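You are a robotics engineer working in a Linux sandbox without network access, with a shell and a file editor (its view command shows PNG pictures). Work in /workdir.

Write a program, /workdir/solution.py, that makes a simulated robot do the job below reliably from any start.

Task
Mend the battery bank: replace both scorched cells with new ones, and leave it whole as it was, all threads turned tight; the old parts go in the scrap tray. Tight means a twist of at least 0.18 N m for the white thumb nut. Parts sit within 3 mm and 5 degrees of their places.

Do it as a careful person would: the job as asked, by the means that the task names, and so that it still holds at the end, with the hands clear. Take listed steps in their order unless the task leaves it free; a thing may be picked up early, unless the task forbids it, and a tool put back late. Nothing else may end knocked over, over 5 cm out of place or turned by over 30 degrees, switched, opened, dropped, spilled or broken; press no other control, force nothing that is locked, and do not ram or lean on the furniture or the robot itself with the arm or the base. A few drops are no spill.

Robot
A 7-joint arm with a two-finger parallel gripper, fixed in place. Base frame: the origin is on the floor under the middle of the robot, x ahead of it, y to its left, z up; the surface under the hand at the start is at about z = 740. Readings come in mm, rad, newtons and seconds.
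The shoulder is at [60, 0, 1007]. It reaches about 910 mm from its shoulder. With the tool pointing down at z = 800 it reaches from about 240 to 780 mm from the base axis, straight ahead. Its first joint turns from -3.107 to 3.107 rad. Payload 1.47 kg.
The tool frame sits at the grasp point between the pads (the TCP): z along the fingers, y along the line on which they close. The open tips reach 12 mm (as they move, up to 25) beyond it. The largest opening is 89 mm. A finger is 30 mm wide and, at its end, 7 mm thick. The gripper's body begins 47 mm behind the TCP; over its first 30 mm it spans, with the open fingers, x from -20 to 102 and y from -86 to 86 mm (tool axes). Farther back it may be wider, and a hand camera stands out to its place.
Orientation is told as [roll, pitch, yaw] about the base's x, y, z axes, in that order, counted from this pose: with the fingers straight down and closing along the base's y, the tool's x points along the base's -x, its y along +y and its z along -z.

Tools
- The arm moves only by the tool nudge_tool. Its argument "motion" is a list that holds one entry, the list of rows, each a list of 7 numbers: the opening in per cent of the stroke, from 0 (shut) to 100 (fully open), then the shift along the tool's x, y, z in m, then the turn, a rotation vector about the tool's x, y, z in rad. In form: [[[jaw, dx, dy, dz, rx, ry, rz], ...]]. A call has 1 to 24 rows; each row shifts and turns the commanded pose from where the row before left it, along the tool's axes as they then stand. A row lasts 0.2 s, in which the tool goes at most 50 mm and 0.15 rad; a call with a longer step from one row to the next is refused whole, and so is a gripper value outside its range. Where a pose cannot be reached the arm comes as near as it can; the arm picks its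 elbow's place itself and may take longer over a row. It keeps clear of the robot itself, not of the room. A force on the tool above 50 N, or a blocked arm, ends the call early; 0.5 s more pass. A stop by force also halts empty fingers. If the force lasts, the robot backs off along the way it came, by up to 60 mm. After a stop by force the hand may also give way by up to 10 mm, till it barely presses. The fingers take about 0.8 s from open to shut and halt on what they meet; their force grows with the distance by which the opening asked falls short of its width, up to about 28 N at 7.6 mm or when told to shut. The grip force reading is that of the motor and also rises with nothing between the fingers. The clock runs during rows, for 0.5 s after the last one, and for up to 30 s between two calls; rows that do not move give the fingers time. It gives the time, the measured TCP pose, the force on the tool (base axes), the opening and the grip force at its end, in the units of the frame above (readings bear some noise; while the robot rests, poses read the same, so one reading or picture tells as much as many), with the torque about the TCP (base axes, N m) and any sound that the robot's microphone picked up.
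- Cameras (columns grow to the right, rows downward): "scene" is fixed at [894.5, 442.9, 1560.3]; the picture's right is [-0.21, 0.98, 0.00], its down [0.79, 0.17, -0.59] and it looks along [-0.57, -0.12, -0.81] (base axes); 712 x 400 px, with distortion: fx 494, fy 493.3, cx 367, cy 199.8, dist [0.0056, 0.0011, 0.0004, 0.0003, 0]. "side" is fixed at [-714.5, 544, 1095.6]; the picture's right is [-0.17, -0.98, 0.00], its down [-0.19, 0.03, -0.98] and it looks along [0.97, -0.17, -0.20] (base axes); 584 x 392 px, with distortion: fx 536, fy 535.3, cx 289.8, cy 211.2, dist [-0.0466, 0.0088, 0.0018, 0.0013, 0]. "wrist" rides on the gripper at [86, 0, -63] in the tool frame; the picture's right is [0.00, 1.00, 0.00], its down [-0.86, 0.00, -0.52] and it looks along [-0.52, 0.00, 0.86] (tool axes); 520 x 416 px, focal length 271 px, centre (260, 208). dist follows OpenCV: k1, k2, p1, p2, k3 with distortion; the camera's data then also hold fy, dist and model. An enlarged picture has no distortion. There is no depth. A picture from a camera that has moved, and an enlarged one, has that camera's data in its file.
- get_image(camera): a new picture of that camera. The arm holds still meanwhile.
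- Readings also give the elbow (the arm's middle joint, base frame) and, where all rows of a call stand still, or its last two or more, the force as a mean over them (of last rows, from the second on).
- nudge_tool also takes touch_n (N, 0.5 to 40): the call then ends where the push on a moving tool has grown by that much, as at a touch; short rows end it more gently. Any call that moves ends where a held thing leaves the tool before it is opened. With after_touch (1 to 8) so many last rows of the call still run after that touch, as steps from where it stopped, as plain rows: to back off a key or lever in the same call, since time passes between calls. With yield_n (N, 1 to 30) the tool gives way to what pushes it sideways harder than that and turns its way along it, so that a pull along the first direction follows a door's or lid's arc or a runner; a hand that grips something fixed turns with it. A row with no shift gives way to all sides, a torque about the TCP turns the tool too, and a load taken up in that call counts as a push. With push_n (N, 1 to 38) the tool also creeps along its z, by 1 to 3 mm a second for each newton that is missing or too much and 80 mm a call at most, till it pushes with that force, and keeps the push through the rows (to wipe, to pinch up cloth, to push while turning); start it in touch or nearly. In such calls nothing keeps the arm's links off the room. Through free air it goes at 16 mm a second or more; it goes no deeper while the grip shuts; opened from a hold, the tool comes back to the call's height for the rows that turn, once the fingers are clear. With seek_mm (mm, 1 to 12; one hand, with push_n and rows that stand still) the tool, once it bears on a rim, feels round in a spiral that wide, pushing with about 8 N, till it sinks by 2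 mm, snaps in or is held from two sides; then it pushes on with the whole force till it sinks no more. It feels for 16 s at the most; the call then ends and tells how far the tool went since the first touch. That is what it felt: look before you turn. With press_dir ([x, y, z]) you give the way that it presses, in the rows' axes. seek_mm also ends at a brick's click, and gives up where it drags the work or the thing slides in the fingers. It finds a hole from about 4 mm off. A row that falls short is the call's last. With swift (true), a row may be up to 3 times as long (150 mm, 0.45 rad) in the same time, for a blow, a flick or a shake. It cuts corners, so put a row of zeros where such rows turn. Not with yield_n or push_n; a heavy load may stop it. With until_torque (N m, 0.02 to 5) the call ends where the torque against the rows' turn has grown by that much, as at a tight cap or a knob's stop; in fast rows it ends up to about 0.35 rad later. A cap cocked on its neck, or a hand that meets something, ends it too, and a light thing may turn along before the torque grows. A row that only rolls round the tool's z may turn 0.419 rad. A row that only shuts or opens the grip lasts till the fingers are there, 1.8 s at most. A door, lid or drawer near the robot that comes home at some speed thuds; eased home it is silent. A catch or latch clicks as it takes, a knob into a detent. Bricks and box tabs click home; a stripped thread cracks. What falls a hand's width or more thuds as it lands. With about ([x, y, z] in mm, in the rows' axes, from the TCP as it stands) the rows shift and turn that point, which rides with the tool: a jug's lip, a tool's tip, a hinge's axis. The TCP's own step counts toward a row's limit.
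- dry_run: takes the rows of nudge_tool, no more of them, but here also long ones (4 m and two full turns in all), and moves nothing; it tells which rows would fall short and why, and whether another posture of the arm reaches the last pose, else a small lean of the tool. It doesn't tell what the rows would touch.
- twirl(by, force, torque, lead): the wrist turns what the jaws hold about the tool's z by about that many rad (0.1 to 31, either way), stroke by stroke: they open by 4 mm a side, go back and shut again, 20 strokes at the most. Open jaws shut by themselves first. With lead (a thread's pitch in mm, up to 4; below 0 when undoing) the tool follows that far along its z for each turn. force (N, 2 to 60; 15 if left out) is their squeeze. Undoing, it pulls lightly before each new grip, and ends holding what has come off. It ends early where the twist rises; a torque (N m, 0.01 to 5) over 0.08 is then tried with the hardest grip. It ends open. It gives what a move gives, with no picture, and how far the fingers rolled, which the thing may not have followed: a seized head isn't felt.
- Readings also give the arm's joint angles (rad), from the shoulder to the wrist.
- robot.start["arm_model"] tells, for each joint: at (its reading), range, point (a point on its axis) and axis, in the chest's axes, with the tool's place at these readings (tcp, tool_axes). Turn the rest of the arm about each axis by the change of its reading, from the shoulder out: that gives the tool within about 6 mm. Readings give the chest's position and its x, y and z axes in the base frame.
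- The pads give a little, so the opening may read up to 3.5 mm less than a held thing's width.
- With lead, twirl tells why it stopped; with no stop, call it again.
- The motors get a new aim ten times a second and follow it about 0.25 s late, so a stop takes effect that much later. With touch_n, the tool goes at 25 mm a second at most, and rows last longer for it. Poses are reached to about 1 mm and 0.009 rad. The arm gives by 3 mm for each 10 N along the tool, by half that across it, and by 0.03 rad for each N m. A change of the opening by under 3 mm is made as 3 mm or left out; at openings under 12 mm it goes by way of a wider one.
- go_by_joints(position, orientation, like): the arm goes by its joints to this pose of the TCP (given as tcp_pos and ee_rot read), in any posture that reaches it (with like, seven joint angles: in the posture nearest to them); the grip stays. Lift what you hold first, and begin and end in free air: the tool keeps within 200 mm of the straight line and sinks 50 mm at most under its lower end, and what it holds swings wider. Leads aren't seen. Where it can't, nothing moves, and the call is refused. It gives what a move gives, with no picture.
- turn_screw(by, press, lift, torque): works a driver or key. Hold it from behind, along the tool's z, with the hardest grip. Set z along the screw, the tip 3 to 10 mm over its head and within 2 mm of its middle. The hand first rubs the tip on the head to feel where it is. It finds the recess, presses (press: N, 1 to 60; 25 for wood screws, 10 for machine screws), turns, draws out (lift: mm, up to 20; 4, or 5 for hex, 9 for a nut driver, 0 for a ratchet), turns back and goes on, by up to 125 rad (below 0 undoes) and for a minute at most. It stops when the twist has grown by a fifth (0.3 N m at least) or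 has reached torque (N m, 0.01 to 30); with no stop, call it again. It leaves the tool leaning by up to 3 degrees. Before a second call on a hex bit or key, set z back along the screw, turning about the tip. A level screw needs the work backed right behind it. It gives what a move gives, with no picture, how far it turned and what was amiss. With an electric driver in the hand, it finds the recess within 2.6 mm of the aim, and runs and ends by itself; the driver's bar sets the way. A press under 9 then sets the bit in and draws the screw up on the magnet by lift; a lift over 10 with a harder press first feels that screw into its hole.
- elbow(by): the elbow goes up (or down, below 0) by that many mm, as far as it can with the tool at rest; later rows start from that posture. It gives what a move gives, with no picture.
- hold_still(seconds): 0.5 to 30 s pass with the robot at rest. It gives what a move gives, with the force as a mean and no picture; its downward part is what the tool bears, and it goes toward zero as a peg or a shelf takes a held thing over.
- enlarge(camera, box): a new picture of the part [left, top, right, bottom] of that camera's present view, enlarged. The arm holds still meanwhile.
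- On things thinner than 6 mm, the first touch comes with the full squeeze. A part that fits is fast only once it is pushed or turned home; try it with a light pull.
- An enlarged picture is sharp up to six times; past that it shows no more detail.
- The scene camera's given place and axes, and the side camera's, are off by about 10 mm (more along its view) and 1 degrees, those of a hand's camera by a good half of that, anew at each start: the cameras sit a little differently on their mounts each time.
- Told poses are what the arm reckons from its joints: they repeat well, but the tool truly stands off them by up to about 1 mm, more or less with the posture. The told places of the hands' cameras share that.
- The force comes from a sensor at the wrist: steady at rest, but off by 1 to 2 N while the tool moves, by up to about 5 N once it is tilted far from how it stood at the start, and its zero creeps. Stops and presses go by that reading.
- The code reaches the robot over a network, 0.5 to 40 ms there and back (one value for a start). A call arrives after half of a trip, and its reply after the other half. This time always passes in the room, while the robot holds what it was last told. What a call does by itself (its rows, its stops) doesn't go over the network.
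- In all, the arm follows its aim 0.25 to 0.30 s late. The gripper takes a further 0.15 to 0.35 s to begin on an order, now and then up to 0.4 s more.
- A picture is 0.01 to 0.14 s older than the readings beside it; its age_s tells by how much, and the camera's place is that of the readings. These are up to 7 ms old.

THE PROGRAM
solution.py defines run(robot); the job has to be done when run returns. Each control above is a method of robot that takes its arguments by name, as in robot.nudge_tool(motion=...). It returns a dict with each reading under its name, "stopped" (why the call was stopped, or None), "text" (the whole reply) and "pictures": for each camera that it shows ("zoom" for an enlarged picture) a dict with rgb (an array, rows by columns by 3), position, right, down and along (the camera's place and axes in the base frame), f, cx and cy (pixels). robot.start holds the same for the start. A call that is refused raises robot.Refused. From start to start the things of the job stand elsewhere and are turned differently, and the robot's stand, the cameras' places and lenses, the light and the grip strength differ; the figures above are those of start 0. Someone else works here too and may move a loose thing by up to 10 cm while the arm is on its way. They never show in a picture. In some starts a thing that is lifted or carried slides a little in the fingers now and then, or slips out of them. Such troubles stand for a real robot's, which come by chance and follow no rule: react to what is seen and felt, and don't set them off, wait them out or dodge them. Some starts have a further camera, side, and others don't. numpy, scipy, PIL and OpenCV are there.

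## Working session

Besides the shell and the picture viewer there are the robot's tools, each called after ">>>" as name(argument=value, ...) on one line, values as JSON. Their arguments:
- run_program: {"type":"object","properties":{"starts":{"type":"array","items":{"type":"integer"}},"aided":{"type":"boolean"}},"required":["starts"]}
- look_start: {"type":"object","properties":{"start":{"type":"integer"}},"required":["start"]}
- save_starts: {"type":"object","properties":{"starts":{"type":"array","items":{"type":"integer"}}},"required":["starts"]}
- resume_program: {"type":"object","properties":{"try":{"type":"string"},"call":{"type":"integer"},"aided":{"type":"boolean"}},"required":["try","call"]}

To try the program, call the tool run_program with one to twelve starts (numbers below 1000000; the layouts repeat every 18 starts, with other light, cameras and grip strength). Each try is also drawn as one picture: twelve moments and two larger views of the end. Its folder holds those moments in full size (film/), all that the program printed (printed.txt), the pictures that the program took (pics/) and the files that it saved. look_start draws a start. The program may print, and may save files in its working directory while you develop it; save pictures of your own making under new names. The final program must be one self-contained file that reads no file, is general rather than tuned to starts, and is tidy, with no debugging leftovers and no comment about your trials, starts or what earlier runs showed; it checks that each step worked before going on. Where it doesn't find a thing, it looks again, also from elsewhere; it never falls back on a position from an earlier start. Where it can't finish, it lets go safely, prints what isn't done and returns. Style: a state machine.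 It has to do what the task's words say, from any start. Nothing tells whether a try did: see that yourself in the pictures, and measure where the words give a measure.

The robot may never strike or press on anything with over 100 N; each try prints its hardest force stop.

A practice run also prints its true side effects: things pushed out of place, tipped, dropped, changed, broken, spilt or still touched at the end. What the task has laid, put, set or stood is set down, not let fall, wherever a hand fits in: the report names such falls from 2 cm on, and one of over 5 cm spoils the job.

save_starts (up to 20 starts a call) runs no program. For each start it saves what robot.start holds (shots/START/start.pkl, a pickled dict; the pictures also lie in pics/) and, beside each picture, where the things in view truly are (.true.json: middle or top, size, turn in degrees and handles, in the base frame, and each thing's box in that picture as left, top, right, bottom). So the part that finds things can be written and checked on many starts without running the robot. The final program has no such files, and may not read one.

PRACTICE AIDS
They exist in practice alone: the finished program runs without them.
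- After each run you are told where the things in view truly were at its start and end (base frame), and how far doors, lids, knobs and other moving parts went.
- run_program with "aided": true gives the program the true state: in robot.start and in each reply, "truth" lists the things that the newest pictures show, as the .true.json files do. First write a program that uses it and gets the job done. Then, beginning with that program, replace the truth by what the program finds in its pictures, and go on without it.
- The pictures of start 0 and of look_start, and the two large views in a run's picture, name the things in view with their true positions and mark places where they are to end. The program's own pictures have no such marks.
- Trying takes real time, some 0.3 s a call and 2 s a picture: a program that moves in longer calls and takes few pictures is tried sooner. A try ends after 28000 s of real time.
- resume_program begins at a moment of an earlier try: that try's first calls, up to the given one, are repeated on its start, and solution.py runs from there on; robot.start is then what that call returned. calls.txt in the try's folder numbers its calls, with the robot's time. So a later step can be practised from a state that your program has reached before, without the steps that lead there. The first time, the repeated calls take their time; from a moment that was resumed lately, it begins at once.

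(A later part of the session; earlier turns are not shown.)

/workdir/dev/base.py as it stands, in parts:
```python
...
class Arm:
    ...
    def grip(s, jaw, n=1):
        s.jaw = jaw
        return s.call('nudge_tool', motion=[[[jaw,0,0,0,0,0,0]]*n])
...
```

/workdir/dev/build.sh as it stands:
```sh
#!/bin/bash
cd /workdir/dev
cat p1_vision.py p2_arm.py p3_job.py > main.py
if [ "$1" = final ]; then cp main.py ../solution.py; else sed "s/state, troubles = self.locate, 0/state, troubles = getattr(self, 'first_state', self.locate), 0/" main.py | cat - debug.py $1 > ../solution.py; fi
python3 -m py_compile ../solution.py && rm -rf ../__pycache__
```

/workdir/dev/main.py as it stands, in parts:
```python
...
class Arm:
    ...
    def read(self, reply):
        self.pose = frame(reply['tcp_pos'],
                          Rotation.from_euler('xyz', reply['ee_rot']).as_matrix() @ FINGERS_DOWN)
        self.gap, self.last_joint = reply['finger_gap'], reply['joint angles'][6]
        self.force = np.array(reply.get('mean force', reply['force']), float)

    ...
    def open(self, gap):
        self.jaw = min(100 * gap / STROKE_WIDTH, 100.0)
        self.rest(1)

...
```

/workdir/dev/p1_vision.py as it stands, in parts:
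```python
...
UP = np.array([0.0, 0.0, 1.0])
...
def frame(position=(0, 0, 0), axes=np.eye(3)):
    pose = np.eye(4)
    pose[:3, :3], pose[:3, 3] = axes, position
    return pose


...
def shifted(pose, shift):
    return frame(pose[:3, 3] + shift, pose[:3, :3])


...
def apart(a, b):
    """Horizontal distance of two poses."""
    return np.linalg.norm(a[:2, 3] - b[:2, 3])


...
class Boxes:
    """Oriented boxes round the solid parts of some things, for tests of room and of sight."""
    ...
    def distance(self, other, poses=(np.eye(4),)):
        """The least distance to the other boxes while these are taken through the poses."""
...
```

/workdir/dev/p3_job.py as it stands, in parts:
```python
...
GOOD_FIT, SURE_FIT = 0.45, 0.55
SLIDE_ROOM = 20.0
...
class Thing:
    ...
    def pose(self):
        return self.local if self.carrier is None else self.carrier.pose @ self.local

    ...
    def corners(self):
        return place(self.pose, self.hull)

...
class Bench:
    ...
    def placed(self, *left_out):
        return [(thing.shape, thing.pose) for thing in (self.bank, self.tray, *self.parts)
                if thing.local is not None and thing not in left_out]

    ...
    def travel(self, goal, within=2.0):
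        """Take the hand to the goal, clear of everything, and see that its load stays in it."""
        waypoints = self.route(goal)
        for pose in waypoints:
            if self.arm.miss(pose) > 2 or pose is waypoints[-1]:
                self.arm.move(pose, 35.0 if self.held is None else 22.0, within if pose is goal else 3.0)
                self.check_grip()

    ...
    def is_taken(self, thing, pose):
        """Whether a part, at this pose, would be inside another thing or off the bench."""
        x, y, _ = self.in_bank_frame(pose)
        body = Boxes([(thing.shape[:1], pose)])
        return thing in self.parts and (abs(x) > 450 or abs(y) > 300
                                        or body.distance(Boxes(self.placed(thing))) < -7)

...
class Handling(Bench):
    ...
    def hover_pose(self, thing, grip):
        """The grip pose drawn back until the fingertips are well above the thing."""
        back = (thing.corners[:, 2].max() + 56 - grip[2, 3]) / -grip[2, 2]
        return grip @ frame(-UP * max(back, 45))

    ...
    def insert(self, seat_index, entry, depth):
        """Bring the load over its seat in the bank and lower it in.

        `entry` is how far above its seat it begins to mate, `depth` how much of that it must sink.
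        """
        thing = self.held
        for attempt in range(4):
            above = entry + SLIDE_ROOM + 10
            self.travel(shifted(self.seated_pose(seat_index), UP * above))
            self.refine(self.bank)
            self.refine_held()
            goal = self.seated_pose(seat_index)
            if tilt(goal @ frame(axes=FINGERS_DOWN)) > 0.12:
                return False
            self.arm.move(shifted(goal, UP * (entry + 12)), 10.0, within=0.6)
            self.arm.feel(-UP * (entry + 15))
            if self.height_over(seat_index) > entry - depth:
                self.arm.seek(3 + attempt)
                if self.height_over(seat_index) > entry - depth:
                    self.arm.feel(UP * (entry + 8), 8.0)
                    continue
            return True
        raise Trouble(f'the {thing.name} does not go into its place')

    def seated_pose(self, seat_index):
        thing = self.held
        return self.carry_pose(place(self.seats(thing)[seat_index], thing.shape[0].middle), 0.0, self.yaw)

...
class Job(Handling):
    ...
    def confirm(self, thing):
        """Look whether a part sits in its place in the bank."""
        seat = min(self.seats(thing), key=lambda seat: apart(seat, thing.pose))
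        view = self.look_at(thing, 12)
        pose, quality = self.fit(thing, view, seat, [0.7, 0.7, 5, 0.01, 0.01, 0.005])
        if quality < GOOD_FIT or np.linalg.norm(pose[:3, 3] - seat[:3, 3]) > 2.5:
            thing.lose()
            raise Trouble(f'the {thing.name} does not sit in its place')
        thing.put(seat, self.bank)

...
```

```bash
cd /workdir/runs; ls; awk '/^fit_cell/{f=1} f' 017_start0/log.txt | cut -c1-190
```

```text
002_start0
003_start0
004_start0
005_start0
006_start0
007_start0
008_start0
009_start0
010_start0
011_start0
012_start1
012_start10
012_start11
012_start12
012_start2
012_start3
012_start4
012_start6
012_start7
012_start9
013_start0
013_start15
013_start17
013_start3
014_start0
014_start3
015_start3
016_start0
016_start3
017_start0
017_start3
fit_cell #226 t328
make_handy #226 t328 new cell
pick #226 t328 new cell
  #227 t329 n1  p[-241.5,0.2,122.5] q7 -0.93 F[-0.1,-0.4,-0.3] Mz0.00 gap31.9  
  #228 t330 n1  p[-242.1,0.3,150.3] q7 -0.93 F[0.0,-0.4,0.0] Mz0.00 gap31.9  
  #229 t334 n16  p[314.5,-33.0,150.6] q7 -1.97 F[0.1,-0.1,-0.1] Mz-0.01 gap31.9  
  #230 t334 n1  p[314.7,-32.6,120.0] q7 -1.96 F[0.0,-0.3,-0.3] Mz-0.01 gap31.9  
 FIT#231 refine new cell q0.77 at[314.0,-33.2,0.5] tilt0.0 d[-0.9,-0.1,-0.0] ERR[0.1,0.4,0.9] ttilt 0
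  #232 t335 n1  p[314.6,-33.5,120.3] q7 -1.96 F[-0.1,-0.3,-0.3] Mz0.00 gap31.9  
  #233 t339 n18 touch_n=4.0 p[313.9,-33.9,49.7] q7 -1.95 F[0.0,-0.2,-0.4] Mz0.00 gap31.9  
  #234 t341 n1  p[314.0,-34.0,49.6] q7 -1.95 F[0.0,-0.2,-0.4] Mz0.00 gap18.4  
  #235 t343 n7 touch_n=6.0 p[314.0,-33.7,75.1] q7 -1.95 F[-0.2,-0.2,-0.8] Mz0.00 gap18.4  
insert #235 t343
  #236 t344 n2  p[313.7,-33.6,98.6] q7 -1.96 F[-0.1,-0.4,-1.0] Mz-0.01 gap18.4  
  #237 t347 n13  p[39.3,-72.2,98.4] q7 -1.46 F[-0.1,-0.5,-0.7] Mz-0.01 gap18.4  
  #238 t348 n1  p[39.9,-71.8,117.2] q7 -1.48 F[0.0,-0.1,-0.8] Mz-0.01 gap18.4  
  #239 t349 n4  p[39.0,-0.2,124.7] q7 -1.44 F[-0.2,-0.4,-0.9] Mz-0.01 gap18.4  
  #240 t350 n1  p[39.1,-0.3,124.5] q7 -1.44 F[-0.3,-0.3,-0.7] Mz0.00 gap18.4  
 FIT#241 refine battery bank q0.94 at[0.0,-0.1,-0.1] tilt0.0 d[0.0,-0.1,-0.1] ERR[0.8,0.8,-0.2] ttilt 0 dyaw -0.1
 FIT#242 refine_held new cell q0.52 at[39.2,0.0,75.2] tilt0.2 d[0.0,0.2,-0.1] ERR[-0.4,0.0,0.6] ttilt 0
 FIT#242 refine_held new cell q0.57 at[39.0,-0.0,74.2] tilt0.6 d[-0.2,0.2,-1.2] ERR[-0.1,-0.0,-0.5] ttilt 0
 FIT#242 refine_held new cell q0.58 at[39.3,-0.1,72.6] tilt3.0 d[0.2,0.1,-2.8] ERR[1.6,-0.1,-2.1] ttilt 0
  #243 t351 n2  p[38.9,-0.4,107.1] q7 -1.43 F[-0.1,-0.3,-0.6] Mz0.01 gap18.4  
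  #244 t353 n9 touch_n=3.0 p[39.0,0.1,94.5] q7 -1.42 F[-0.3,-0.1,-0.7] Mz0.00 gap18.4 TOUCH 
 FIT#245 refine_held new cell q0.54 at[38.9,0.3,45.3] tilt0.1 d[-0.0,0.1,0.1] ERR[0.1,-0.4,0.7] ttilt 0
 FIT#245 refine_held new cell q0.54 at[39.1,0.3,45.4] tilt0.4 d[0.2,0.1,0.2] ERR[0.1,-0.4,0.8] ttilt 0
 FIT#245 refine_held new cell q0.54 at[38.6,0.3,45.7] tilt0.5 d[-0.4,0.1,0.5] ERR[-0.4,-0.4,1.1] ttilt 0
  #246 t360 n3 push_n=8.0 seek_mm=3 p[38.6,-1.9,75.7] q7 -1.40 F[-0.7,-0.6,0.5] Mz-0.01 gap18.4 it sank and bears again, or is held from two sides the tool went since the first touch: [-1.6,
 FIT#247 refine_held new cell q0.80 at[38.8,-0.2,26.6] tilt1.5 d[0.1,0.1,0.0] ERR[0.5,0.4,-0.0] ttilt 1
 FIT#247 refine_held new cell q0.80 at[38.8,-0.2,26.7] tilt1.5 d[0.1,0.1,0.1] ERR[0.5,0.4,0.1] ttilt 1
 FIT#247 refine_held new cell q0.79 at[39.2,-0.2,26.6] tilt1.6 d[0.5,0.1,0.1] ERR[0.8,0.4,-0.0] ttilt 1
  #248 t362 n1  p[38.6,-1.9,75.7] q7 -1.40 F[-0.2,-0.3,-0.4] Mz-0.01 gap31.9  
  #249 t363 n5  p[38.8,-3.7,147.0] q7 -1.44 F[-0.1,-0.3,-0.5] Mz-0.01 gap31.9  
 FIT#250 confirm new cell q0.92 at[38.8,-0.6,26.4] tilt0.2 d[-0.2,-0.6,0.4] ERR[-0.0,0.1,0.8] ttilt 0
fit_cell #250 t363
make_handy #250 t363 new cell
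pick #250 t363 new cell
  #251 t364 n1  p[38.7,-3.5,146.8] q7 -1.44 F[-0.1,-0.3,-0.2] Mz-0.01 gap31.9  
  #252 t365 n4  p[150.7,52.1,144.9] q7 -1.63 F[-0.3,-0.6,0.0] Mz-0.02 gap31.9  
  #253 t366 n1  p[149.9,51.5,119.6] q7 -1.61 F[-0.2,-0.3,-0.2] Mz0.00 gap31.9  
 FIT#254 refine new cell q0.68 at[149.6,51.1,0.5] tilt0.0 d[-0.8,-0.5,-0.0] ERR[-0.0,-0.1,0.9] ttilt 0
  #255 t367 n1  p[150.1,51.6,120.0] q7 -1.61 F[-0.1,-0.3,-0.2] Mz-0.01 gap31.9  
  #256 t371 n18 touch_n=4.0 p[149.7,51.0,50.1] q7 -1.59 F[-0.3,-0.2,-0.2] Mz0.02 gap31.9  
  #257 t372 n1  p[149.7,50.9,50.1] q7 -1.59 F[-0.5,-0.3,-0.1] Mz0.01 gap18.1  
  #258 t374 n7 touch_n=6.0 p[149.7,50.9,75.8] q7 -1.60 F[-0.3,-0.3,-0.8] Mz-0.01 gap18.1  
insert #258 t374
  #259 t375 n2  p[149.7,51.3,99.1] q7 -1.60 F[-0.2,0.1,-1.1] Mz0.00 gap18.1  
  #260 t377 n6  p[149.8,-72.0,98.9] q7 -1.68 F[-0.4,-0.4,-0.8] Mz-0.01 gap18.1  
  #261 t380 n9  p[-39.1,-72.1,98.9] q7 -1.26 F[-0.2,-0.2,-0.7] Mz0.00 gap18.1  
  #262 t380 n1  p[-39.3,-71.3,116.7] q7 -1.28 F[-0.2,-0.4,-0.8] Mz-0.01 gap18.1  
  #263 t382 n4  p[-39.0,0.4,125.7] q7 -1.26 F[-0.1,-0.1,-0.6] Mz0.00 gap18.1  
  #264 t382 n1  p[-39.0,0.0,125.6] q7 -1.26 F[-0.4,-0.3,-0.6] Mz0.00 gap18.1  
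 FIT#265 refine battery bank q0.90 at[0.3,-1.0,0.0] tilt0.0 d[0.3,-1.0,0.0] ERR[1.2,-0.1,-0.1] ttilt 0 dyaw -0.5
 FIT#266 refine_held new cell q0.56 at[-39.4,0.8,75.9] tilt0.1 d[0.1,0.1,-0.1] ERR[0.7,0.3,0.3] ttilt 0
 FIT#266 refine_held new cell q0.57 at[-39.2,0.8,75.9] tilt0.2 d[0.3,0.1,-0.1] ERR[0.8,0.3,0.3] ttilt 0
 FIT#266 refine_held new cell q0.59 at[-38.5,0.8,73.0] tilt2.8 d[1.0,0.0,-3.0] ERR[3.2,0.3,-2.6] ttilt 0
  #267 t384 n2  p[-39.1,-0.1,107.3] q7 -1.24 F[0.0,0.0,-0.7] Mz-0.01 gap18.1  
  #268 t386 n9 touch_n=3.0 p[-39.4,0.5,76.2] q7 -1.22 F[-0.4,-0.3,0.3] Mz0.00 gap18.1 TOUCH 
 FIT#269 refine_held new cell q0.72 at[-39.6,0.6,26.5] tilt0.2 d[-0.1,0.0,-0.0] ERR[0.4,0.1,0.9] ttilt 0
 FIT#269 refine_held new cell q0.72 at[-39.3,0.6,26.5] tilt0.4 d[0.1,0.0,-0.0] ERR[0.6,0.1,0.9] ttilt 0
 FIT#269 refine_held new cell q0.73 at[-39.7,0.6,26.7] tilt0.4 d[-0.3,0.0,0.2] ERR[0.2,0.1,1.1] ttilt 0
  #270 t388 n1  p[-39.4,0.5,76.2] q7 -1.22 F[-0.3,-0.2,-0.2] Mz0.00 gap31.9  
  #271 t389 n5  p[-39.4,-0.5,146.5] q7 -1.26 F[-0.3,-0.4,-0.2] Mz-0.01 gap31.9  
 FIT#272 confirm new cell q0.93 at[-39.2,0.1,27.0] tilt0.2 d[-0.2,0.1,1.0] ERR[0.7,-0.3,1.4] ttilt 0
fit_cell #272 t389
close_lid #272 t389
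pick #272 t389 lid
  #273 t390 n1  p[-39.5,-0.6,146.5] q7 -1.26 F[-0.3,-0.4,-0.2] Mz-0.01 gap27.9  
  #274 t392 n4  p[1.4,-124.1,109.9] q7 -1.44 F[-0.2,-0.2,0.0] Mz0.00 gap27.9  
  #275 t393 n1  p[0.9,-122.7,82.5] q7 -1.40 F[0.0,-0.3,-0.3] Mz0.00 gap27.9  
 FIT#276 refine lid q0.93 at[0.9,-123.1,-0.0] tilt0.2 d[0.1,0.3,-0.1] ERR[1.1,-0.3,-0.1] ttilt 0 dyaw -0.4
  #277 t394 n1  p[1.1,-123.0,82.2] q7 -1.39 F[-0.3,-0.4,-0.3] Mz0.00 gap27.9  
  #278 t396 n12 touch_n=4.0 p[0.8,-123.1,35.0] q7 -1.30 F[-0.4,-0.3,-0.4] Mz-0.01 gap27.9  
  #279 t398 n1  p[0.9,-123.2,35.0] q7 -1.30 F[-0.1,-0.3,-0.2] Mz-0.02 gap14.1  
  #280 t400 n7 touch_n=6.0 p[1.6,-123.3,60.7] q7 -1.35 F[-0.2,-0.2,-1.2] Mz-0.02 gap14.1  
insert #280 t400
  #281 t401 n2  p[1.1,-123.8,84.7] q7 -1.40 F[-0.3,-0.4,-1.3] Mz-0.02 gap14.1  
  #282 t402 n3  p[-0.3,-72.3,85.0] q7 -1.33 F[-0.3,-0.3,-1.2] Mz0.00 gap14.1  
  #283 t403 n4  p[-0.5,-72.9,157.8] q7 -1.41 F[-0.3,-0.3,-1.0] Mz-0.01 gap14.1  
  #284 t404 n4  p[-0.1,0.8,175.1] q7 -1.35 F[-0.2,-0.3,-1.0] Mz-0.01 gap14.1  
  #285 t405 n1  p[-0.1,0.4,175.2] q7 -1.35 F[-0.4,-0.3,-1.1] Mz-0.01 gap14.1  
 FIT#286 refine battery bank q0.33 at[-0.0,-3.5,-0.0] tilt0.0 d[-0.0,-3.5,-0.0] ERR[1.2,-3.7,-0.1] ttilt 0 dyaw -0.6
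PRINT close_lid: the battery bank is not where it was
recover #286 t405
  #287 t407 n7 touch_n=8.0 p[0.2,-0.1,200.5] q7 -1.36 F[-0.3,-0.3,-1.1] Mz-0.02 gap14.1  
park #287 t407
set_down #287 t407
  #288 t409 n6  p[0.8,-72.1,90.9] q7 -1.34 F[-0.4,-0.3,-1.0] Mz-0.01 gap14.1  
  #289 t410 n1  p[-0.4,-72.6,85.0] q7 -1.33 F[-0.2,-0.5,-1.3] Mz-0.01 gap14.1  
  #290 t411 n2  p[-0.1,-105.4,84.9] q7 -1.35 F[-0.4,-0.4,-1.1] Mz0.00 gap14.1  
  #291 t412 n1  p[-0.9,-104.9,63.1] q7 -1.31 F[0.1,-0.6,-1.3] Mz0.00 gap14.1  
  #292 t414 n9 touch_n=3.0 p[-0.4,-103.9,35.5] q7 -1.26 F[-0.5,-0.2,0.1] Mz0.00 gap14.1 TOUCH 
  #293 t415 n1  p[-0.4,-103.9,35.5] q7 -1.26 F[-0.3,-0.4,0.0] Mz-0.02 gap28.3  
  #294 t417 n4  p[-0.3,-104.7,83.1] q7 -1.35 F[-0.4,-0.4,-0.3] Mz-0.03 gap28.3  
  #295 t420 n12 touch_n=8.0 p[-0.7,-105.2,127.8] q7 -1.41 F[-0.3,-0.2,-0.3] Mz-0.02 gap28.3  
survey #295 t420
  #296 t423 n13  p[-109.7,-30.8,311.9] q7 0.38 F[-0.2,-0.2,-0.3] Mz-0.01 gap28.3  
  #297 t423 n1  p[-109.8,-30.8,312.0] q7 0.38 F[-0.4,-0.1,-0.4] Mz-0.02 gap28.3  
 FIT#299 fits battery bank q0.95 at[-0.0,0.0,0.0] tilt0.0 d[-0.1,0.0,0.0] ERR[1.2,-0.1,-0.1] ttilt 0 dyaw -0.4
 FIT#300 fits scrap tray q0.75 at[-219.8,-0.3,-1.1] tilt0.0 d[-0.1,0.1,0.0] ERR[1.3,0.3,-1.2] ttilt 0
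 FIT#301 fits lid q0.81 at[-0.4,-104.0,0.3] tilt0.3 d[0.0,0.5,0.0] ERR[0.7,-0.2,0.2] ttilt 0 dyaw -0.4
 FIT#302 fits thumb nut q0.90 at[-148.9,-104.1,5.2] tilt0.1 d[0.3,0.8,0.0] ERR[1.5,1.4,5.6] ttilt 0
 FIT#303 fits thumb nut q0.89 at[147.2,-81.8,4.0] tilt0.3 d[-0.3,0.1,0.0] ERR[-1.4,1.2,4.4] ttilt 0
 FIT#304 fits scorched cell q0.91 at[-196.6,-0.0,2.9] tilt0.4 d[0.3,-0.0,0.0] ERR[1.0,-0.1,-0.7] ttilt 0
 FIT#305 fits scorched cell q0.97 at[-242.8,-0.2,2.9] tilt0.1 d[0.7,0.2,0.0] ERR[0.8,0.6,-0.7] ttilt 0
  #306 t427 n8  p[170.0,-31.3,311.8] q7 -0.48 F[-0.2,0.0,-0.4] Mz-0.02 gap28.3  
  #307 t428 n1  p[169.9,-31.7,311.6] q7 -0.47 F[-0.4,0.0,-0.4] Mz-0.02 gap28.3  
close_lid #308 t428
pick #308 t428 lid
  #309 t429 n1  p[169.9,-31.7,311.6] q7 -0.47 F[-0.2,-0.1,-0.4] Mz-0.02 gap28.3  
  #310 t432 n13  p[-0.7,-103.9,110.2] q7 -1.40 F[-0.5,0.0,-0.1] Mz0.01 gap28.3  
  #311 t433 n1  p[-0.9,-104.2,83.2] q7 -1.38 F[-0.8,-0.6,-0.1] Mz0.00 gap28.3  
 FIT#312 refine lid q0.93 at[-3.0,-103.9,0.1] tilt0.3 d[-2.7,0.1,-0.2] ERR[-1.9,-0.1,0.0] ttilt 0 dyaw -0.5
  #313 t433 n1  p[-3.2,-103.8,82.5] q7 -1.37 F[-0.5,-0.3,0.1] Mz0.00 gap28.3  
  #314 t436 n12 touch_n=4.0 p[-2.6,-104.1,36.0] q7 -1.31 F[-0.7,-0.3,0.0] Mz0.01 gap28.3  
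  #315 t438 n1  p[-2.4,-104.1,36.0] q7 -1.31 F[-0.5,-0.4,-0.1] Mz0.02 gap14.1  
  #316 t439 n7 touch_n=6.0 p[-3.1,-104.0,61.4] q7 -1.34 F[-0.5,-0.3,-1.3] Mz-0.01 gap14.1  
insert #316 t439
  #317 t441 n2  p[-2.8,-104.5,86.1] q7 -1.37 F[-0.6,-0.3,-0.8] Mz-0.01 gap14.1  
  #318 t442 n2  p[1.3,-72.0,85.9] q7 -1.36 F[-0.5,-0.3,-1.2] Mz0.00 gap14.1  
  #319 t443 n4  p[1.1,-71.6,158.2] q7 -1.42 F[-0.2,-0.4,-1.2] Mz0.00 gap14.1  
  #320 t444 n4  p[0.8,0.6,176.0] q7 -1.39 F[-0.6,-0.1,-1.5] Mz0.00 gap14.1  
  #321 t445 n1  p[1.0,0.5,175.7] q7 -1.39 F[-0.5,-0.3,-1.0] Mz0.00 gap14.1  
 FIT#322 refine battery bank q0.30 at[-0.8,0.3,-0.0] tilt0.0 d[-0.8,0.3,-0.0] ERR[0.3,0.2,-0.1] ttilt 0 dyaw -0.4
PRINT close_lid: the battery bank is not where it was
  #323 t447 n7 touch_n=8.0 p[1.2,0.1,201.6] q7 -1.40 F[-0.7,-0.1,-1.0] Mz-0.01 gap14.1  
park #323 t447
set_down #323 t447
  #324 t450 n6  p[1.4,-72.5,92.0] q7 -1.37 F[-0.5,-0.2,-0.9] Mz0.00 gap14.1  
  #325 t451 n1  p[0.9,-72.0,85.9] q7 -1.36 F[-0.4,-0.1,-0.9] Mz-0.01 gap14.1  
  #326 t454 n13  p[270.6,-134.2,86.0] q7 -2.00 F[-0.6,0.0,-1.3] Mz-0.01 gap14.1  
  #327 t455 n1  p[270.8,-133.7,65.5] q7 -1.98 F[-0.5,0.0,-1.1] Mz0.01 gap14.1  
  #328 t457 n9 touch_n=3.0 p[271.1,-133.7,36.2] q7 -1.96 F[-0.4,-0.1,0.1] Mz-0.03 gap14.1 TOUCH 
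  #329 t458 n1  p[271.1,-133.7,36.2] q7 -1.96 F[-0.3,-0.1,-0.1] Mz0.00 gap28.3  
  #330 t460 n4  p[270.8,-134.5,83.3] q7 -1.99 F[-0.3,-0.2,-0.3] Mz-0.01 gap28.3  
  #331 t463 n12 touch_n=8.0 p[270.4,-134.5,128.1] q7 -2.01 F[-0.5,-0.1,-0.3] Mz-0.01 gap28.3  
PRINT The job is not finished: lid not on (1), nuts not tightened (2).
real 721.8180887699127 sim 462.8
```

```bash
cd /workdir/dev; cat rp.py; python3 rp.py 017_start0:286,312,276,242
```

```text
exec(open('/workdir/dev/vt.py').read())
import os,sys
def mk(sh):
    out=[]
    for d in sh:
        p=Part.__new__(Part); p.__dict__.update(d); out.append(p)
    return out
def load(run):
    F=pickle.load(open(f'/workdir/runs/{run}/fits.pkl','rb'))
    for f in F:
        f['run']=run; f['shape']=mk(f['shape']); f['others']=[(mk(s),p) for s,p in f['others']]
    return F
import functools
@functools.cache
def index(run):
    out=[]
    for x in glob.glob(f'/workdir/runs/{run}/pics/*.json'):
        if x.endswith(('zoom.json','wrist.json')):
            d=json.load(open(x)); out.append((x[:-5],np.array(d['position']),d['f'],np.array([d['cx'],d['cy']]),int(os.path.basename(x).split('_')[0])))
    return out
def views(f):
    cam=Camera(); cam.__dict__.update(f['cam']); out=[]
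    for n,told,focal,centre,fing in f['views']:
        g=min(index(f['run']),key=lambda e:np.abs(e[1]-told[:3,3]).sum()+abs(e[2]-focal)+np.abs(e[3]-.5-centre).sum()+1e-4*abs(e[4]-n*1.2))[0]
        out.append(View(loadpic(g),cam,[(mk(s),p) for s,p in fing]))
    return out
def show(fs,cols=4,sc=1,raw=False):
    ims=[]
    for f in fs:
        v=views(f)[-1]; im=draw(v,[] if raw else [(f['shape'],f['pose'],f['others'])],sc)
        cv2.putText(im,f"{f['run'][4:]} #{f['n']} {f['name']} q{f['q']:.2f}",(3,14),0,.5,(255,255,0)); ims.append(im)
    save(ims,cols)
if __name__=='__main__' and len(sys.argv)>1:
    fs=[]
    for a in sys.argv[1:]:
        run,ns=a.split(':'); F=load(run)
        for n in ns.split(','): fs.append(max((f for f in F if f['n']==int(n)),key=lambda f:f['q']))
    show(fs,min(len(fs),3),raw=bool(os.environ.get('RAW')))
```

View /tmp/m.png

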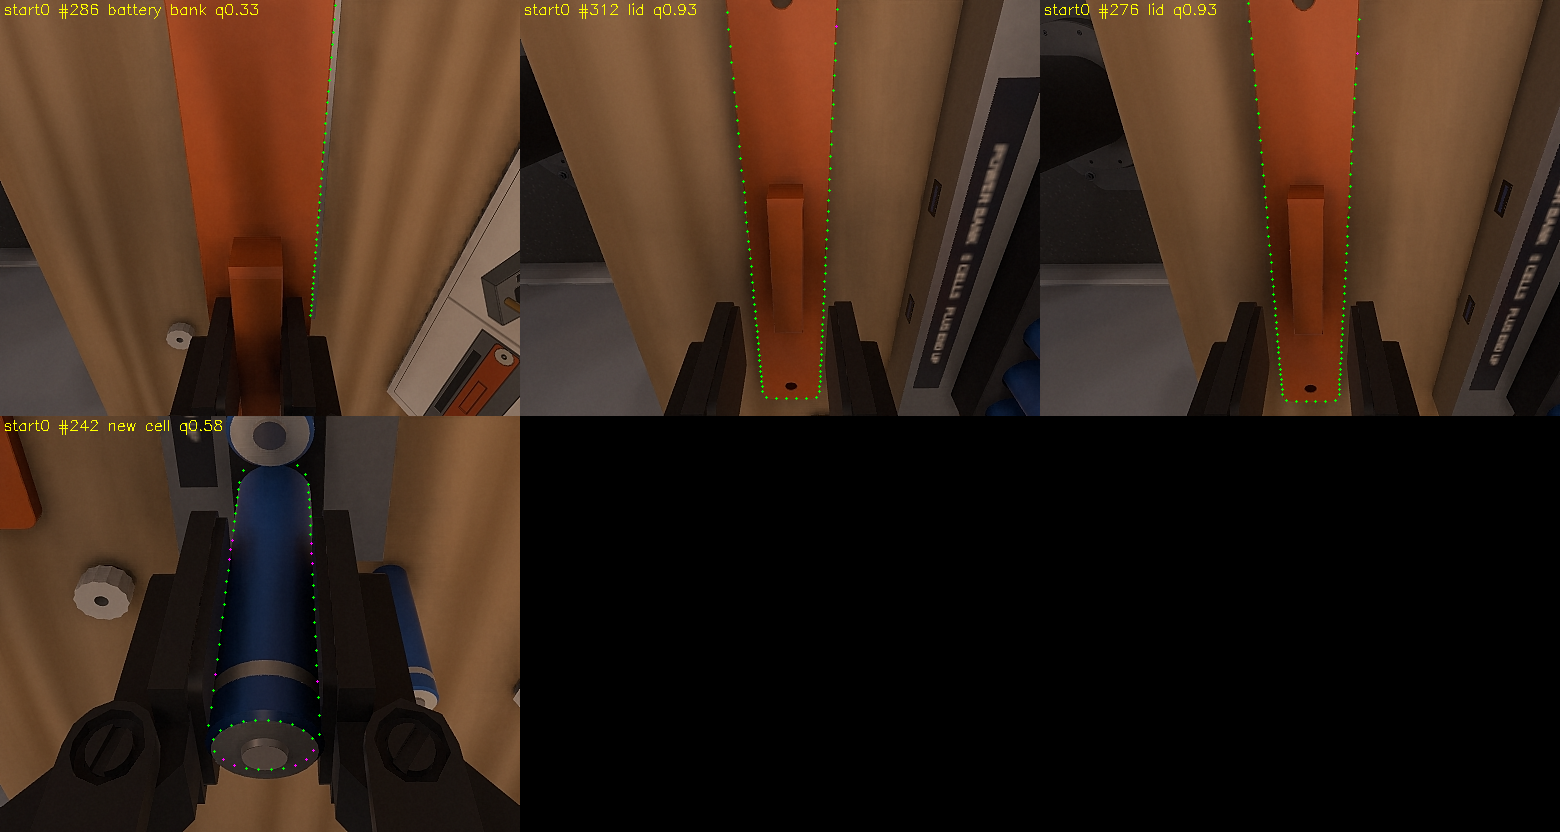

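```bash
cd /workdir/dev; python3 - <<'E'
s=open('p3_job.py').read()
s=s.replace('''        """The grip pose drawn back until the fingertips are well above the thing."""
        back = (thing.corners[:, 2].max() + 56 - grip[2, 3]) / -grip[2, 2]
        return grip @ frame(-UP * max(back, 45))''','''        """The grip pose drawn back until the fingertips are well above the thing, all of it in view."""
        back = (thing.corners[:, 2].max() + 56 - grip[2, 3]) / -grip[2, 2]
        return grip @ frame((35 * thing.is_big, 0, -max(back, 45)))''')
s=s.replace('''            above = entry + SLIDE_ROOM + 10
            self.travel(shifted(self.seated_pose(seat_index), UP * above))
''','''            lookout = self.bank.pose[:3, :3] @ (0, -80 * thing.is_big, entry + SLIDE_ROOM + 10)
            self.travel(shifted(self.seated_pose(seat_index), lookout))
''')
open('p3_job.py','w').write(s)
E
cat > x_res.py <<'E'
MOST_TROUBLES=1
RESUME=('017_start0',272)
E
./build.sh x_res.py; head -5 ../runs/017_start0/calls.txt; sed -n '270,274p' ../runs/017_start0/calls.txt | cut -c1-150
```

```text
1 4.5 s nudge_tool
2 4.5 s get_image
3 5.4 s nudge_tool
4 5.4 s get_image
5 7.7 s nudge_tool
270 387.5 s nudge_tool
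271 389.1 s nudge_tool
272 389.1 s enlarge
273 390.4 s nudge_tool
274 391.9 s nudge_tool
```

>>> resume_program(try="017_start0", call=272, aided=true)

```text
start 0: the program ran to its end; ended at 444 s after 59 calls; force stops 0; side effects: none; picture: runs/018_start0/film.png
truly, at the start (base frame, mm): blue cell middle [378.0, 470.0, 798.0], turned -45.0 degrees; blue cell middle [566.0, 353.0, 772.0], turned 104.0 degrees; blue cell middle [414.0, 433.0, 798.0], turned -45.0 degrees; blue cell middle [433.0, 414.0, 798.0], turned -45.0 degrees; blue cell middle [622.0, 177.0, 772.0], turned 6.0 degrees; blue cell middle [470.0, 378.0, 798.0], turned -45.0 degrees; orange contact lid middle [424.0, 424.0, 844.0], turned -45.0 degrees; white thumb nut middle [354.0, 493.0, 846.0], turned -45.0 degrees; white thumb nut middle [493.0, 354.0, 846.0], turned -45.0 degrees; scorched cell middle [396.0, 451.0, 798.0], turned -45.0 degrees; scorched cell middle [451.0, 396.0, 798.0], turned -45.0 degrees; scrap tray top [268.0, 579.0, 744.0], turned -45.0 degrees; scrap tray middle [268.0, 579.0, 755.0], turned -45.0 degrees; white patch lead middle [47.0, 631.0, 742.0]; battery bank case middle [424.0, 424.0, 795.0], turned -45.0 degrees; yellow patch lead middle [125.0, 709.0, 742.0]
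truly, at the end (base frame, mm): blue cell middle [377.0, 469.0, 798.0], turned -45.0 degrees; blue cell middle [396.0, 451.0, 798.0], turned 103.0 degrees; blue cell middle [414.0, 432.0, 798.0], turned -45.0 degrees; blue cell middle [432.0, 413.0, 798.0], turned -45.0 degrees; blue cell middle [451.0, 395.0, 798.0], turned 7.0 degrees; blue cell middle [469.0, 376.0, 798.0], turned -45.0 degrees; orange contact lid middle [423.0, 423.0, 844.0], turned -45.0 degrees; white thumb nut middle [243.0, 455.0, 747.0], turned -60.0 degrees; white thumb nut middle [469.0, 258.0, 747.0], turned -38.0 degrees; scorched cell middle [285.0, 563.0, 776.0], turned -45.0 degrees; scorched cell middle [252.0, 595.0, 776.0], turned -45.0 degrees; scrap tray top [268.0, 579.0, 744.0], turned -45.0 degrees; cell holder middle [579.0, 268.0, 750.0], turned -45.0 degrees; battery bank case middle [423.0, 423.0, 795.0], turned -45.0 degrees
close_lid: the lid does not sit in its place
recover: not found: battery bank, lid
The job is not finished: lid not on (1), nuts not tightened (2).
```

```bash
cd /workdir/dev; head -42 ../runs/018_start0/log.txt | cut -c1-200
```

```text
close_lid #273 t0
pick #273 t0 lid
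  #274 t391 n1  p[-39.4,-0.5,146.6] q7 -1.26 F[-0.3,-0.4,-0.3] Mz-0.01 gap27.9  
  #275 t393 n4  p[-34.1,-123.8,110.0] q7 -1.34 F[-0.4,-0.4,-0.2] Mz0.00 gap27.9  
  #276 t394 n1  p[-34.2,-124.0,82.3] q7 -1.32 F[-0.2,-0.3,-0.4] Mz0.00 gap27.9  
 FIT#277 refine lid q0.93 at[0.5,-123.7,-0.2] tilt0.2 d[-0.3,-0.3,-0.2] ERR[0.7,-0.9,-0.3] ttilt 0 dyaw -0.3
  #278 t394 n1  p[1.4,-123.9,82.0] q7 -1.41 F[0.0,-0.3,-0.4] Mz0.00 gap27.9  
  #279 t397 n12 touch_n=4.0 p[1.2,-123.5,35.7] q7 -1.31 F[-0.3,-0.3,-0.2] Mz0.00 gap27.9  
  #280 t399 n1  p[0.6,-123.2,35.9] q7 -1.31 F[0.0,-0.1,0.0] Mz0.01 gap14.1  
  #281 t401 n7 touch_n=6.0 p[1.5,-123.5,60.4] q7 -1.36 F[-0.3,-0.2,-1.3] Mz-0.01 gap14.1  
insert #281 t401
  #282 t402 n2  p[0.7,-124.1,86.3] q7 -1.40 F[-0.3,-0.4,-1.1] Mz0.00 gap14.1  
  #283 t403 n3  p[0.5,-71.9,86.5] q7 -1.33 F[-0.4,-0.5,-1.2] Mz-0.01 gap14.1  
  #284 t404 n5  p[0.2,-79.6,176.2] q7 -1.42 F[-0.4,-0.3,-1.3] Mz0.00 gap14.1  
  #285 t405 n1  p[-0.0,-79.5,175.9] q7 -1.42 F[-0.5,-0.3,-1.3] Mz0.00 gap14.1  
 FIT#286 refine battery bank q0.92 at[0.0,0.2,0.1] tilt0.0 d[0.0,0.2,0.1] ERR[1.2,0.1,0.0] ttilt 0 dyaw -0.3
 FIT#287 refine_held lid q0.89 at[0.0,-79.7,139.8] tilt0.5 d[0.2,0.1,-0.0] ERR[1.4,0.3,-0.3] ttilt 1 dyaw 0.1
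 FIT#287 refine_held lid q0.89 at[0.0,-79.7,139.7] tilt0.5 d[0.1,0.1,-0.1] ERR[1.3,0.3,-0.4] ttilt 1 dyaw 0.2
 FIT#287 refine_held lid q0.89 at[1.3,-79.7,139.5] tilt0.3 d[1.4,0.1,-0.3] ERR[2.6,0.3,-0.6] ttilt 1 dyaw 0.2
  #288 t408 n9  p[-0.6,-0.5,158.6] q7 -1.35 F[-0.5,-0.1,-1.0] Mz-0.01 gap14.1  
  #289 t408 n1  p[-0.4,-0.7,158.5] q7 -1.35 F[-0.4,-0.2,-1.2] Mz0.00 gap14.1  
  #290 t409 n1  p[0.3,0.1,158.1] q7 -1.35 F[-0.4,-0.4,-1.1] Mz-0.01 gap14.1  
  #291 t412 n9 touch_n=3.0 p[0.1,-0.0,126.7] q7 -1.33 F[-0.3,0.0,-0.4] Mz0.00 gap14.1 TOUCH 
 FIT#292 refine_held lid q0.87 at[0.1,0.1,90.3] tilt0.2 d[-0.0,-0.1,-0.2] ERR[1.2,0.1,-0.8] ttilt 0 dyaw -0.4
 FIT#292 refine_held lid q0.90 at[0.2,0.1,89.7] tilt0.3 d[0.2,-0.2,-0.9] ERR[1.4,0.1,-1.4] ttilt 0 dyaw -0.4
 FIT#292 refine_held lid q0.90 at[0.8,0.0,89.6] tilt0.3 d[0.7,-0.2,-1.0] ERR[2.0,0.1,-1.5] ttilt 0 dyaw -0.4
  #293 t413 n1  p[0.1,-0.1,126.7] q7 -1.33 F[-0.3,-0.3,0.0] Mz-0.01 gap28.3  
  #294 t414 n4  p[-35.4,0.0,172.8] q7 -1.29 F[-0.2,-0.3,-0.4] Mz-0.01 gap28.3  
 FIT#295 confirm lid q0.94 at[0.8,0.2,88.1] tilt0.7 d[0.8,0.2,-2.9] ERR[1.8,0.3,-3.0] ttilt 0 dyaw -0.3
PRINT close_lid: the lid does not sit in its place
recover #295 t414
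survey #295 t414
  #296 t418 n13  p[-110.3,-31.0,311.1] q7 0.43 F[-0.2,-0.2,-0.8] Mz-0.01 gap28.3  
  #297 t418 n1  p[-110.3,-30.9,311.6] q7 0.43 F[-0.2,0.0,-0.7] Mz-0.03 gap28.3  
 FIT#299 fits battery bank q0.31 at[-0.8,0.1,0.0] tilt0.0 d[-0.1,-0.9,0.0] ERR[0.4,0.2,-0.1] ttilt 0 dyaw -0.4
 FIT#300 fits scrap tray q0.75 at[-219.9,0.1,-1.1] tilt0.0 d[-0.3,0.4,0.0] ERR[1.2,0.8,-1.2] ttilt 0
 FIT#301 fits lid q0.34 at[1.6,2.9,110.0] tilt0.0 d[-0.7,-0.5,0.0] ERR[2.8,3.0,18.9] ttilt 0 dyaw -0.6
 FIT#302 fits thumb nut q0.90 at[-149.0,-103.7,5.2] tilt0.1 d[0.9,1.2,0.0] ERR[1.4,1.9,5.6] ttilt 0
 FIT#303 fits thumb nut q0.90 at[147.0,-81.7,4.0] tilt0.3 d[-0.2,0.1,0.0] ERR[-1.5,1.7,4.4] ttilt 0
 FIT#304 fits scorched cell q0.94 at[-196.7,0.4,2.9] tilt0.4 d[0.4,0.1,0.0] ERR[0.9,0.3,-0.7] ttilt 0
 FIT#305 fits scorched cell q0.96 at[-242.9,0.2,2.9] tilt0.1 d[0.9,0.1,0.0] ERR[0.8,1.0,-0.7] ttilt 0
  #306 t422 n9  p[170.1,-30.8,311.8] q7 -0.45 F[-0.2,0.2,-0.8] Mz-0.03 gap28.3  
```

```bash
cd /workdir/dev; python3 - <<'E'
s=open('p3_job.py').read()
s=s.replace('''        if quality < GOOD_FIT or np.linalg.norm(pose[:3, 3] - seat[:3, 3]) > 2.5:
''','''        if quality < GOOD_FIT or max(apart(pose, seat), pose[2, 3] - seat[2, 3]) > 2.5:
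''')
s=s.replace('''        body = Boxes([(thing.shape[:1], pose)])
        return thing in self.parts and (abs(x) > 450 or abs(y) > 300
                                        or body.distance(Boxes(self.placed(thing))) < -7)''','''        bodies = [([part for part in shape if part.half.min() > 3], at) for shape, at in self.placed(thing)]
        overlap = -Boxes([(thing.shape[:1], pose)]).distance(Boxes(bodies))
        return thing in self.parts and (abs(x) > 450 or abs(y) > 300 or overlap > 7)''')
open('p3_job.py','w').write(s)
E
./build.sh x_res.py
```

```text
(no output)
```

>>> resume_program(try="017_start0", call=272, aided=true)

```text
start 0: the program ran to its end; ended at 462 s after 65 calls; force stops 0; side effects: none; picture: runs/019_start0/film.png
truly, at the start (base frame, mm): blue cell middle [378.0, 470.0, 798.0], turned -45.0 degrees; blue cell middle [566.0, 353.0, 772.0], turned 104.0 degrees; blue cell middle [414.0, 433.0, 798.0], turned -45.0 degrees; blue cell middle [433.0, 414.0, 798.0], turned -45.0 degrees; blue cell middle [622.0, 177.0, 772.0], turned 6.0 degrees; blue cell middle [470.0, 378.0, 798.0], turned -45.0 degrees; orange contact lid middle [424.0, 424.0, 844.0], turned -45.0 degrees; white thumb nut middle [354.0, 493.0, 846.0], turned -45.0 degrees; white thumb nut middle [493.0, 354.0, 846.0], turned -45.0 degrees; scorched cell middle [396.0, 451.0, 798.0], turned -45.0 degrees; scorched cell middle [451.0, 396.0, 798.0], turned -45.0 degrees; scrap tray top [268.0, 579.0, 744.0], turned -45.0 degrees; scrap tray middle [268.0, 579.0, 755.0], turned -45.0 degrees; white patch lead middle [47.0, 631.0, 742.0]; battery bank case middle [424.0, 424.0, 795.0], turned -45.0 degrees; yellow patch lead middle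 [125.0, 709.0, 742.0]
truly, at the end (base frame, mm): blue cell middle [377.0, 469.0, 798.0], turned -45.0 degrees; blue cell middle [396.0, 451.0, 798.0], turned 103.0 degrees; blue cell middle [414.0, 432.0, 798.0], turned -45.0 degrees; blue cell middle [432.0, 414.0, 798.0], turned -45.0 degrees; blue cell middle [451.0, 395.0, 798.0], turned 7.0 degrees; blue cell middle [469.0, 377.0, 798.0], turned -45.0 degrees; orange contact lid middle [423.0, 422.0, 844.0], turned -45.0 degrees; white thumb nut middle [341.0, 528.0, 753.0], turned 143.0 degrees; white thumb nut middle [469.0, 258.0, 747.0], turned -38.0 degrees; scorched cell middle [285.0, 563.0, 776.0], turned -45.0 degrees; scorched cell middle [252.0, 595.0, 776.0], turned -45.0 degrees; scrap tray top [268.0, 579.0, 744.0], turned -45.0 degrees; battery bank case middle [423.0, 423.0, 795.0], turned -45.0 degrees; scrap tray middle [268.0, 579.0, 755.0], turned -45.0 degrees; leaflet middle [645.0, 570.0, 873.0], turned -55.0 degrees; yellow patch lead middle [125.0, 709.0, 742.0]
fit_nut: the fingers missed the thumb nut
fit_nut: the thumb nut is not where it was
The job is not finished: nuts not tightened (2).
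```

```bash
cd /workdir/dev; awk '/^fit_nut/{f=1} f' ../runs/019_start0/log.txt | cut -c1-210
```

```text
fit_nut #294 t414
make_handy #294 t414 thumb nut
pick #294 t414 thumb nut
  #295 t415 n1  p[-34.5,0.2,172.9] q7 -1.29 F[-0.3,-0.3,-0.2] Mz-0.01 gap39.1  
  #296 t416 n5  p[-150.2,-105.7,109.3] q7 -1.01 F[-0.2,-0.2,-0.4] Mz-0.02 gap39.1  
  #297 t417 n1  p[-150.1,-105.3,78.8] q7 -0.97 F[-0.1,-0.2,-0.2] Mz-0.01 gap39.1  
 FIT#298 refine thumb nut q0.64 at[-152.7,-105.5,5.0] tilt0.1 d[-3.1,-0.1,-0.1] ERR[-2.6,-0.1,5.4] ttilt 0
  #299 t418 n1  p[-152.5,-105.6,78.2] q7 -0.96 F[-0.4,-0.4,-0.3] Mz-0.01 gap39.1  
  #300 t421 n12 touch_n=4.0 p[-152.7,-105.8,32.2] q7 -0.89 F[-0.4,-0.2,-0.1] Mz-0.01 gap39.1  
  #301 t422 n1  p[-153.0,-105.7,32.4] q7 -0.89 F[-0.3,-0.3,-0.1] Mz-0.01 gap25.3  
  #302 t424 n7 touch_n=6.0 p[-152.5,-105.9,58.1] q7 -0.93 F[-0.3,-0.3,-0.3] Mz-0.02 gap25.3  
insert #302 t424
  #303 t425 n1  p[-152.5,-106.0,77.3] q7 -0.95 F[-0.3,-0.3,-0.3] Mz-0.01 gap25.3  
  #304 t426 n3  p[-98.1,-72.4,77.2] q7 -1.08 F[-0.5,-0.4,-0.2] Mz-0.01 gap25.3  
  #305 t427 n3  p[-98.0,-72.4,137.0] q7 -1.15 F[-0.4,0.1,-0.3] Mz-0.02 gap25.3  
  #306 t429 n4  p[-98.9,0.3,167.1] q7 -1.15 F[-0.4,-0.2,-0.4] Mz-0.01 gap25.3  
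  #307 t430 n1  p[-98.6,0.2,167.0] q7 -1.15 F[-0.4,-0.4,-0.4] Mz-0.01 gap25.3  
 FIT#308 refine battery bank q0.72 at[0.0,0.1,-0.1] tilt0.0 d[0.0,0.1,-0.1] ERR[0.9,-0.1,-0.2] ttilt 0 dyaw -0.3
 FIT#309 refine_held thumb nut q0.24 at[-98.8,0.1,139.6] tilt0.3 d[-0.4,0.1,-0.1] ERR[-2.5,-0.1,5.0] ttilt 0
 FIT#309 refine_held thumb nut q0.45 at[-98.3,0.0,136.8] tilt0.6 d[0.2,0.0,-2.9] ERR[-1.9,-0.2,2.2] ttilt 0
 FIT#309 refine_held thumb nut q0.70 at[-93.2,0.0,132.7] tilt0.7 d[5.3,0.0,-7.0] ERR[3.1,-0.2,-1.9] ttilt 0
  #310 t431 n2  p[-102.9,0.1,156.4] q7 -1.14 F[-0.4,-0.2,-0.2] Mz0.00 gap25.3  
  #311 t432 n7 touch_n=3.0 p[-101.0,-0.5,137.3] q7 -1.13 F[1.7,-1.1,-7.1] Mz0.01 gap25.3 TOUCH 
 FIT#312 refine_held thumb nut q0.75 at[-95.6,-0.4,103.0] tilt0.4 d[0.2,0.1,0.0] ERR[2.8,0.1,-1.6] ttilt 0
 FIT#312 refine_held thumb nut q0.75 at[-95.7,-0.4,103.1] tilt0.5 d[0.1,0.1,0.2] ERR[2.7,0.1,-1.5] ttilt 0
 FIT#312 refine_held thumb nut q0.77 at[-94.9,-0.4,102.5] tilt1.9 d[0.9,0.1,-0.4] ERR[3.3,0.1,-2.1] ttilt 0
  #313 t434 n2  p[-102.1,-0.4,142.4] q7 -1.69 F[-1.3,-3.4,2.2] Mz-0.02 gap25.3  
run_down #313 t434 thumb nut
  #314 t436 n10 until_torque=0.12 p[-102.5,0.2,142.8] q7 1.90 F[-0.6,-0.2,3.1] Mz0.00 gap25.3  
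  #315 t437 n1  p[-102.5,-0.0,140.2] q7 1.90 F[-0.5,-0.2,-0.1] Mz-0.01 gap39.1  heard: thud
  #316 t440 n10  p[-102.4,0.3,141.1] q7 -1.68 F[-0.4,-0.2,0.1] Mz0.00 gap39.1  
  #317 t441 n3  p[-102.5,-0.2,131.4] q7 -1.66 F[-0.7,-0.1,0.0] Mz-0.02 gap39.1  
  #318 t442 n2  p[-103.2,0.2,126.7] q7 -1.65 F[-0.6,-0.1,0.0] Mz0.00 gap39.1  
  #319 t443 n1  p[-101.5,-1.7,125.9] q7 -1.65 F[-2.6,-6.4,1.4] Mz-0.02 gap5.5  
PRINT fit_nut: the fingers missed the thumb nut
recover #319 t443
  #320 t445 n1  p[-101.4,-1.8,125.9] q7 -1.65 F[-0.6,-0.1,0.0] Mz0.00 gap18.8  
  #321 t448 n12 touch_n=8.0 p[-103.4,0.3,172.6] q7 -1.68 F[-0.5,-0.1,-0.2] Mz-0.01 gap18.8  
survey #321 t448
  #322 t452 n17  p[-110.5,-30.8,311.9] q7 0.42 F[0.2,0.1,-0.6] Mz0.00 gap18.8  
  #323 t452 n1  p[-110.2,-30.9,311.5] q7 0.42 F[-0.2,-0.1,-0.7] Mz-0.02 gap18.8  
 FIT#325 fits battery bank q0.64 at[-0.1,0.0,0.0] tilt0.0 d[-0.5,0.1,0.0] ERR[0.8,-0.1,-0.1] ttilt 0 dyaw -0.4
 FIT#326 fits scrap tray q0.77 at[-219.2,-0.1,-1.1] tilt0.0 d[-0.5,0.2,0.0] ERR[1.5,0.5,-1.2] ttilt 0
 FIT#327 fits thumb nut q0.89 at[147.6,-81.8,4.0] tilt0.3 d[-0.3,0.2,0.0] ERR[-1.3,1.4,4.4] ttilt 0
 FIT#328 fits scorched cell q0.94 at[-196.1,0.1,2.9] tilt0.4 d[0.0,0.0,0.0] ERR[1.1,0.0,-0.7] ttilt 0
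 FIT#329 fits scorched cell q0.96 at[-242.4,-0.0,2.9] tilt0.1 d[0.5,0.0,0.0] ERR[0.9,0.7,-0.7] ttilt 0
  #330 t456 n9  p[169.7,-30.1,312.9] q7 -0.45 F[-0.4,0.1,-0.4] Mz-0.04 gap18.8  
  #331 t456 n1  p[169.8,-31.2,311.0] q7 -0.44 F[-0.2,0.1,-0.5] Mz-0.03 gap18.8  
fit_nut #332 t456
  #333 t458 n1  p[170.0,-31.3,311.1] q7 -0.46 F[-0.2,0.1,-0.5] Mz-0.03 gap40.1  
  #334 t461 n13  p[-103.0,1.1,176.7] q7 -1.19 F[-0.5,-0.3,-0.1] Mz-0.02 gap40.1  
  #335 t462 n1  p[-102.8,0.6,176.4] q7 -1.19 F[-0.6,-0.2,-0.3] Mz-0.02 gap40.1  
 FIT#336 refine battery bank q0.77 at[0.3,-0.1,-0.1] tilt0.0 d[0.3,-0.1,-0.1] ERR[1.1,-0.1,-0.2] ttilt 0 dyaw -0.4
 FIT#337 refine thumb nut q0.13 at[-103.1,-2.7,103.0] tilt0.0 d[-0.1,-2.8,0.0] ERR[30.3,-18.3,97.4] ttilt 90
PRINT fit_nut: the thumb nut is not where it was
PRINT The job is not finished: nuts not tightened (2).
real 79.06059169769287 sim 461.5
```

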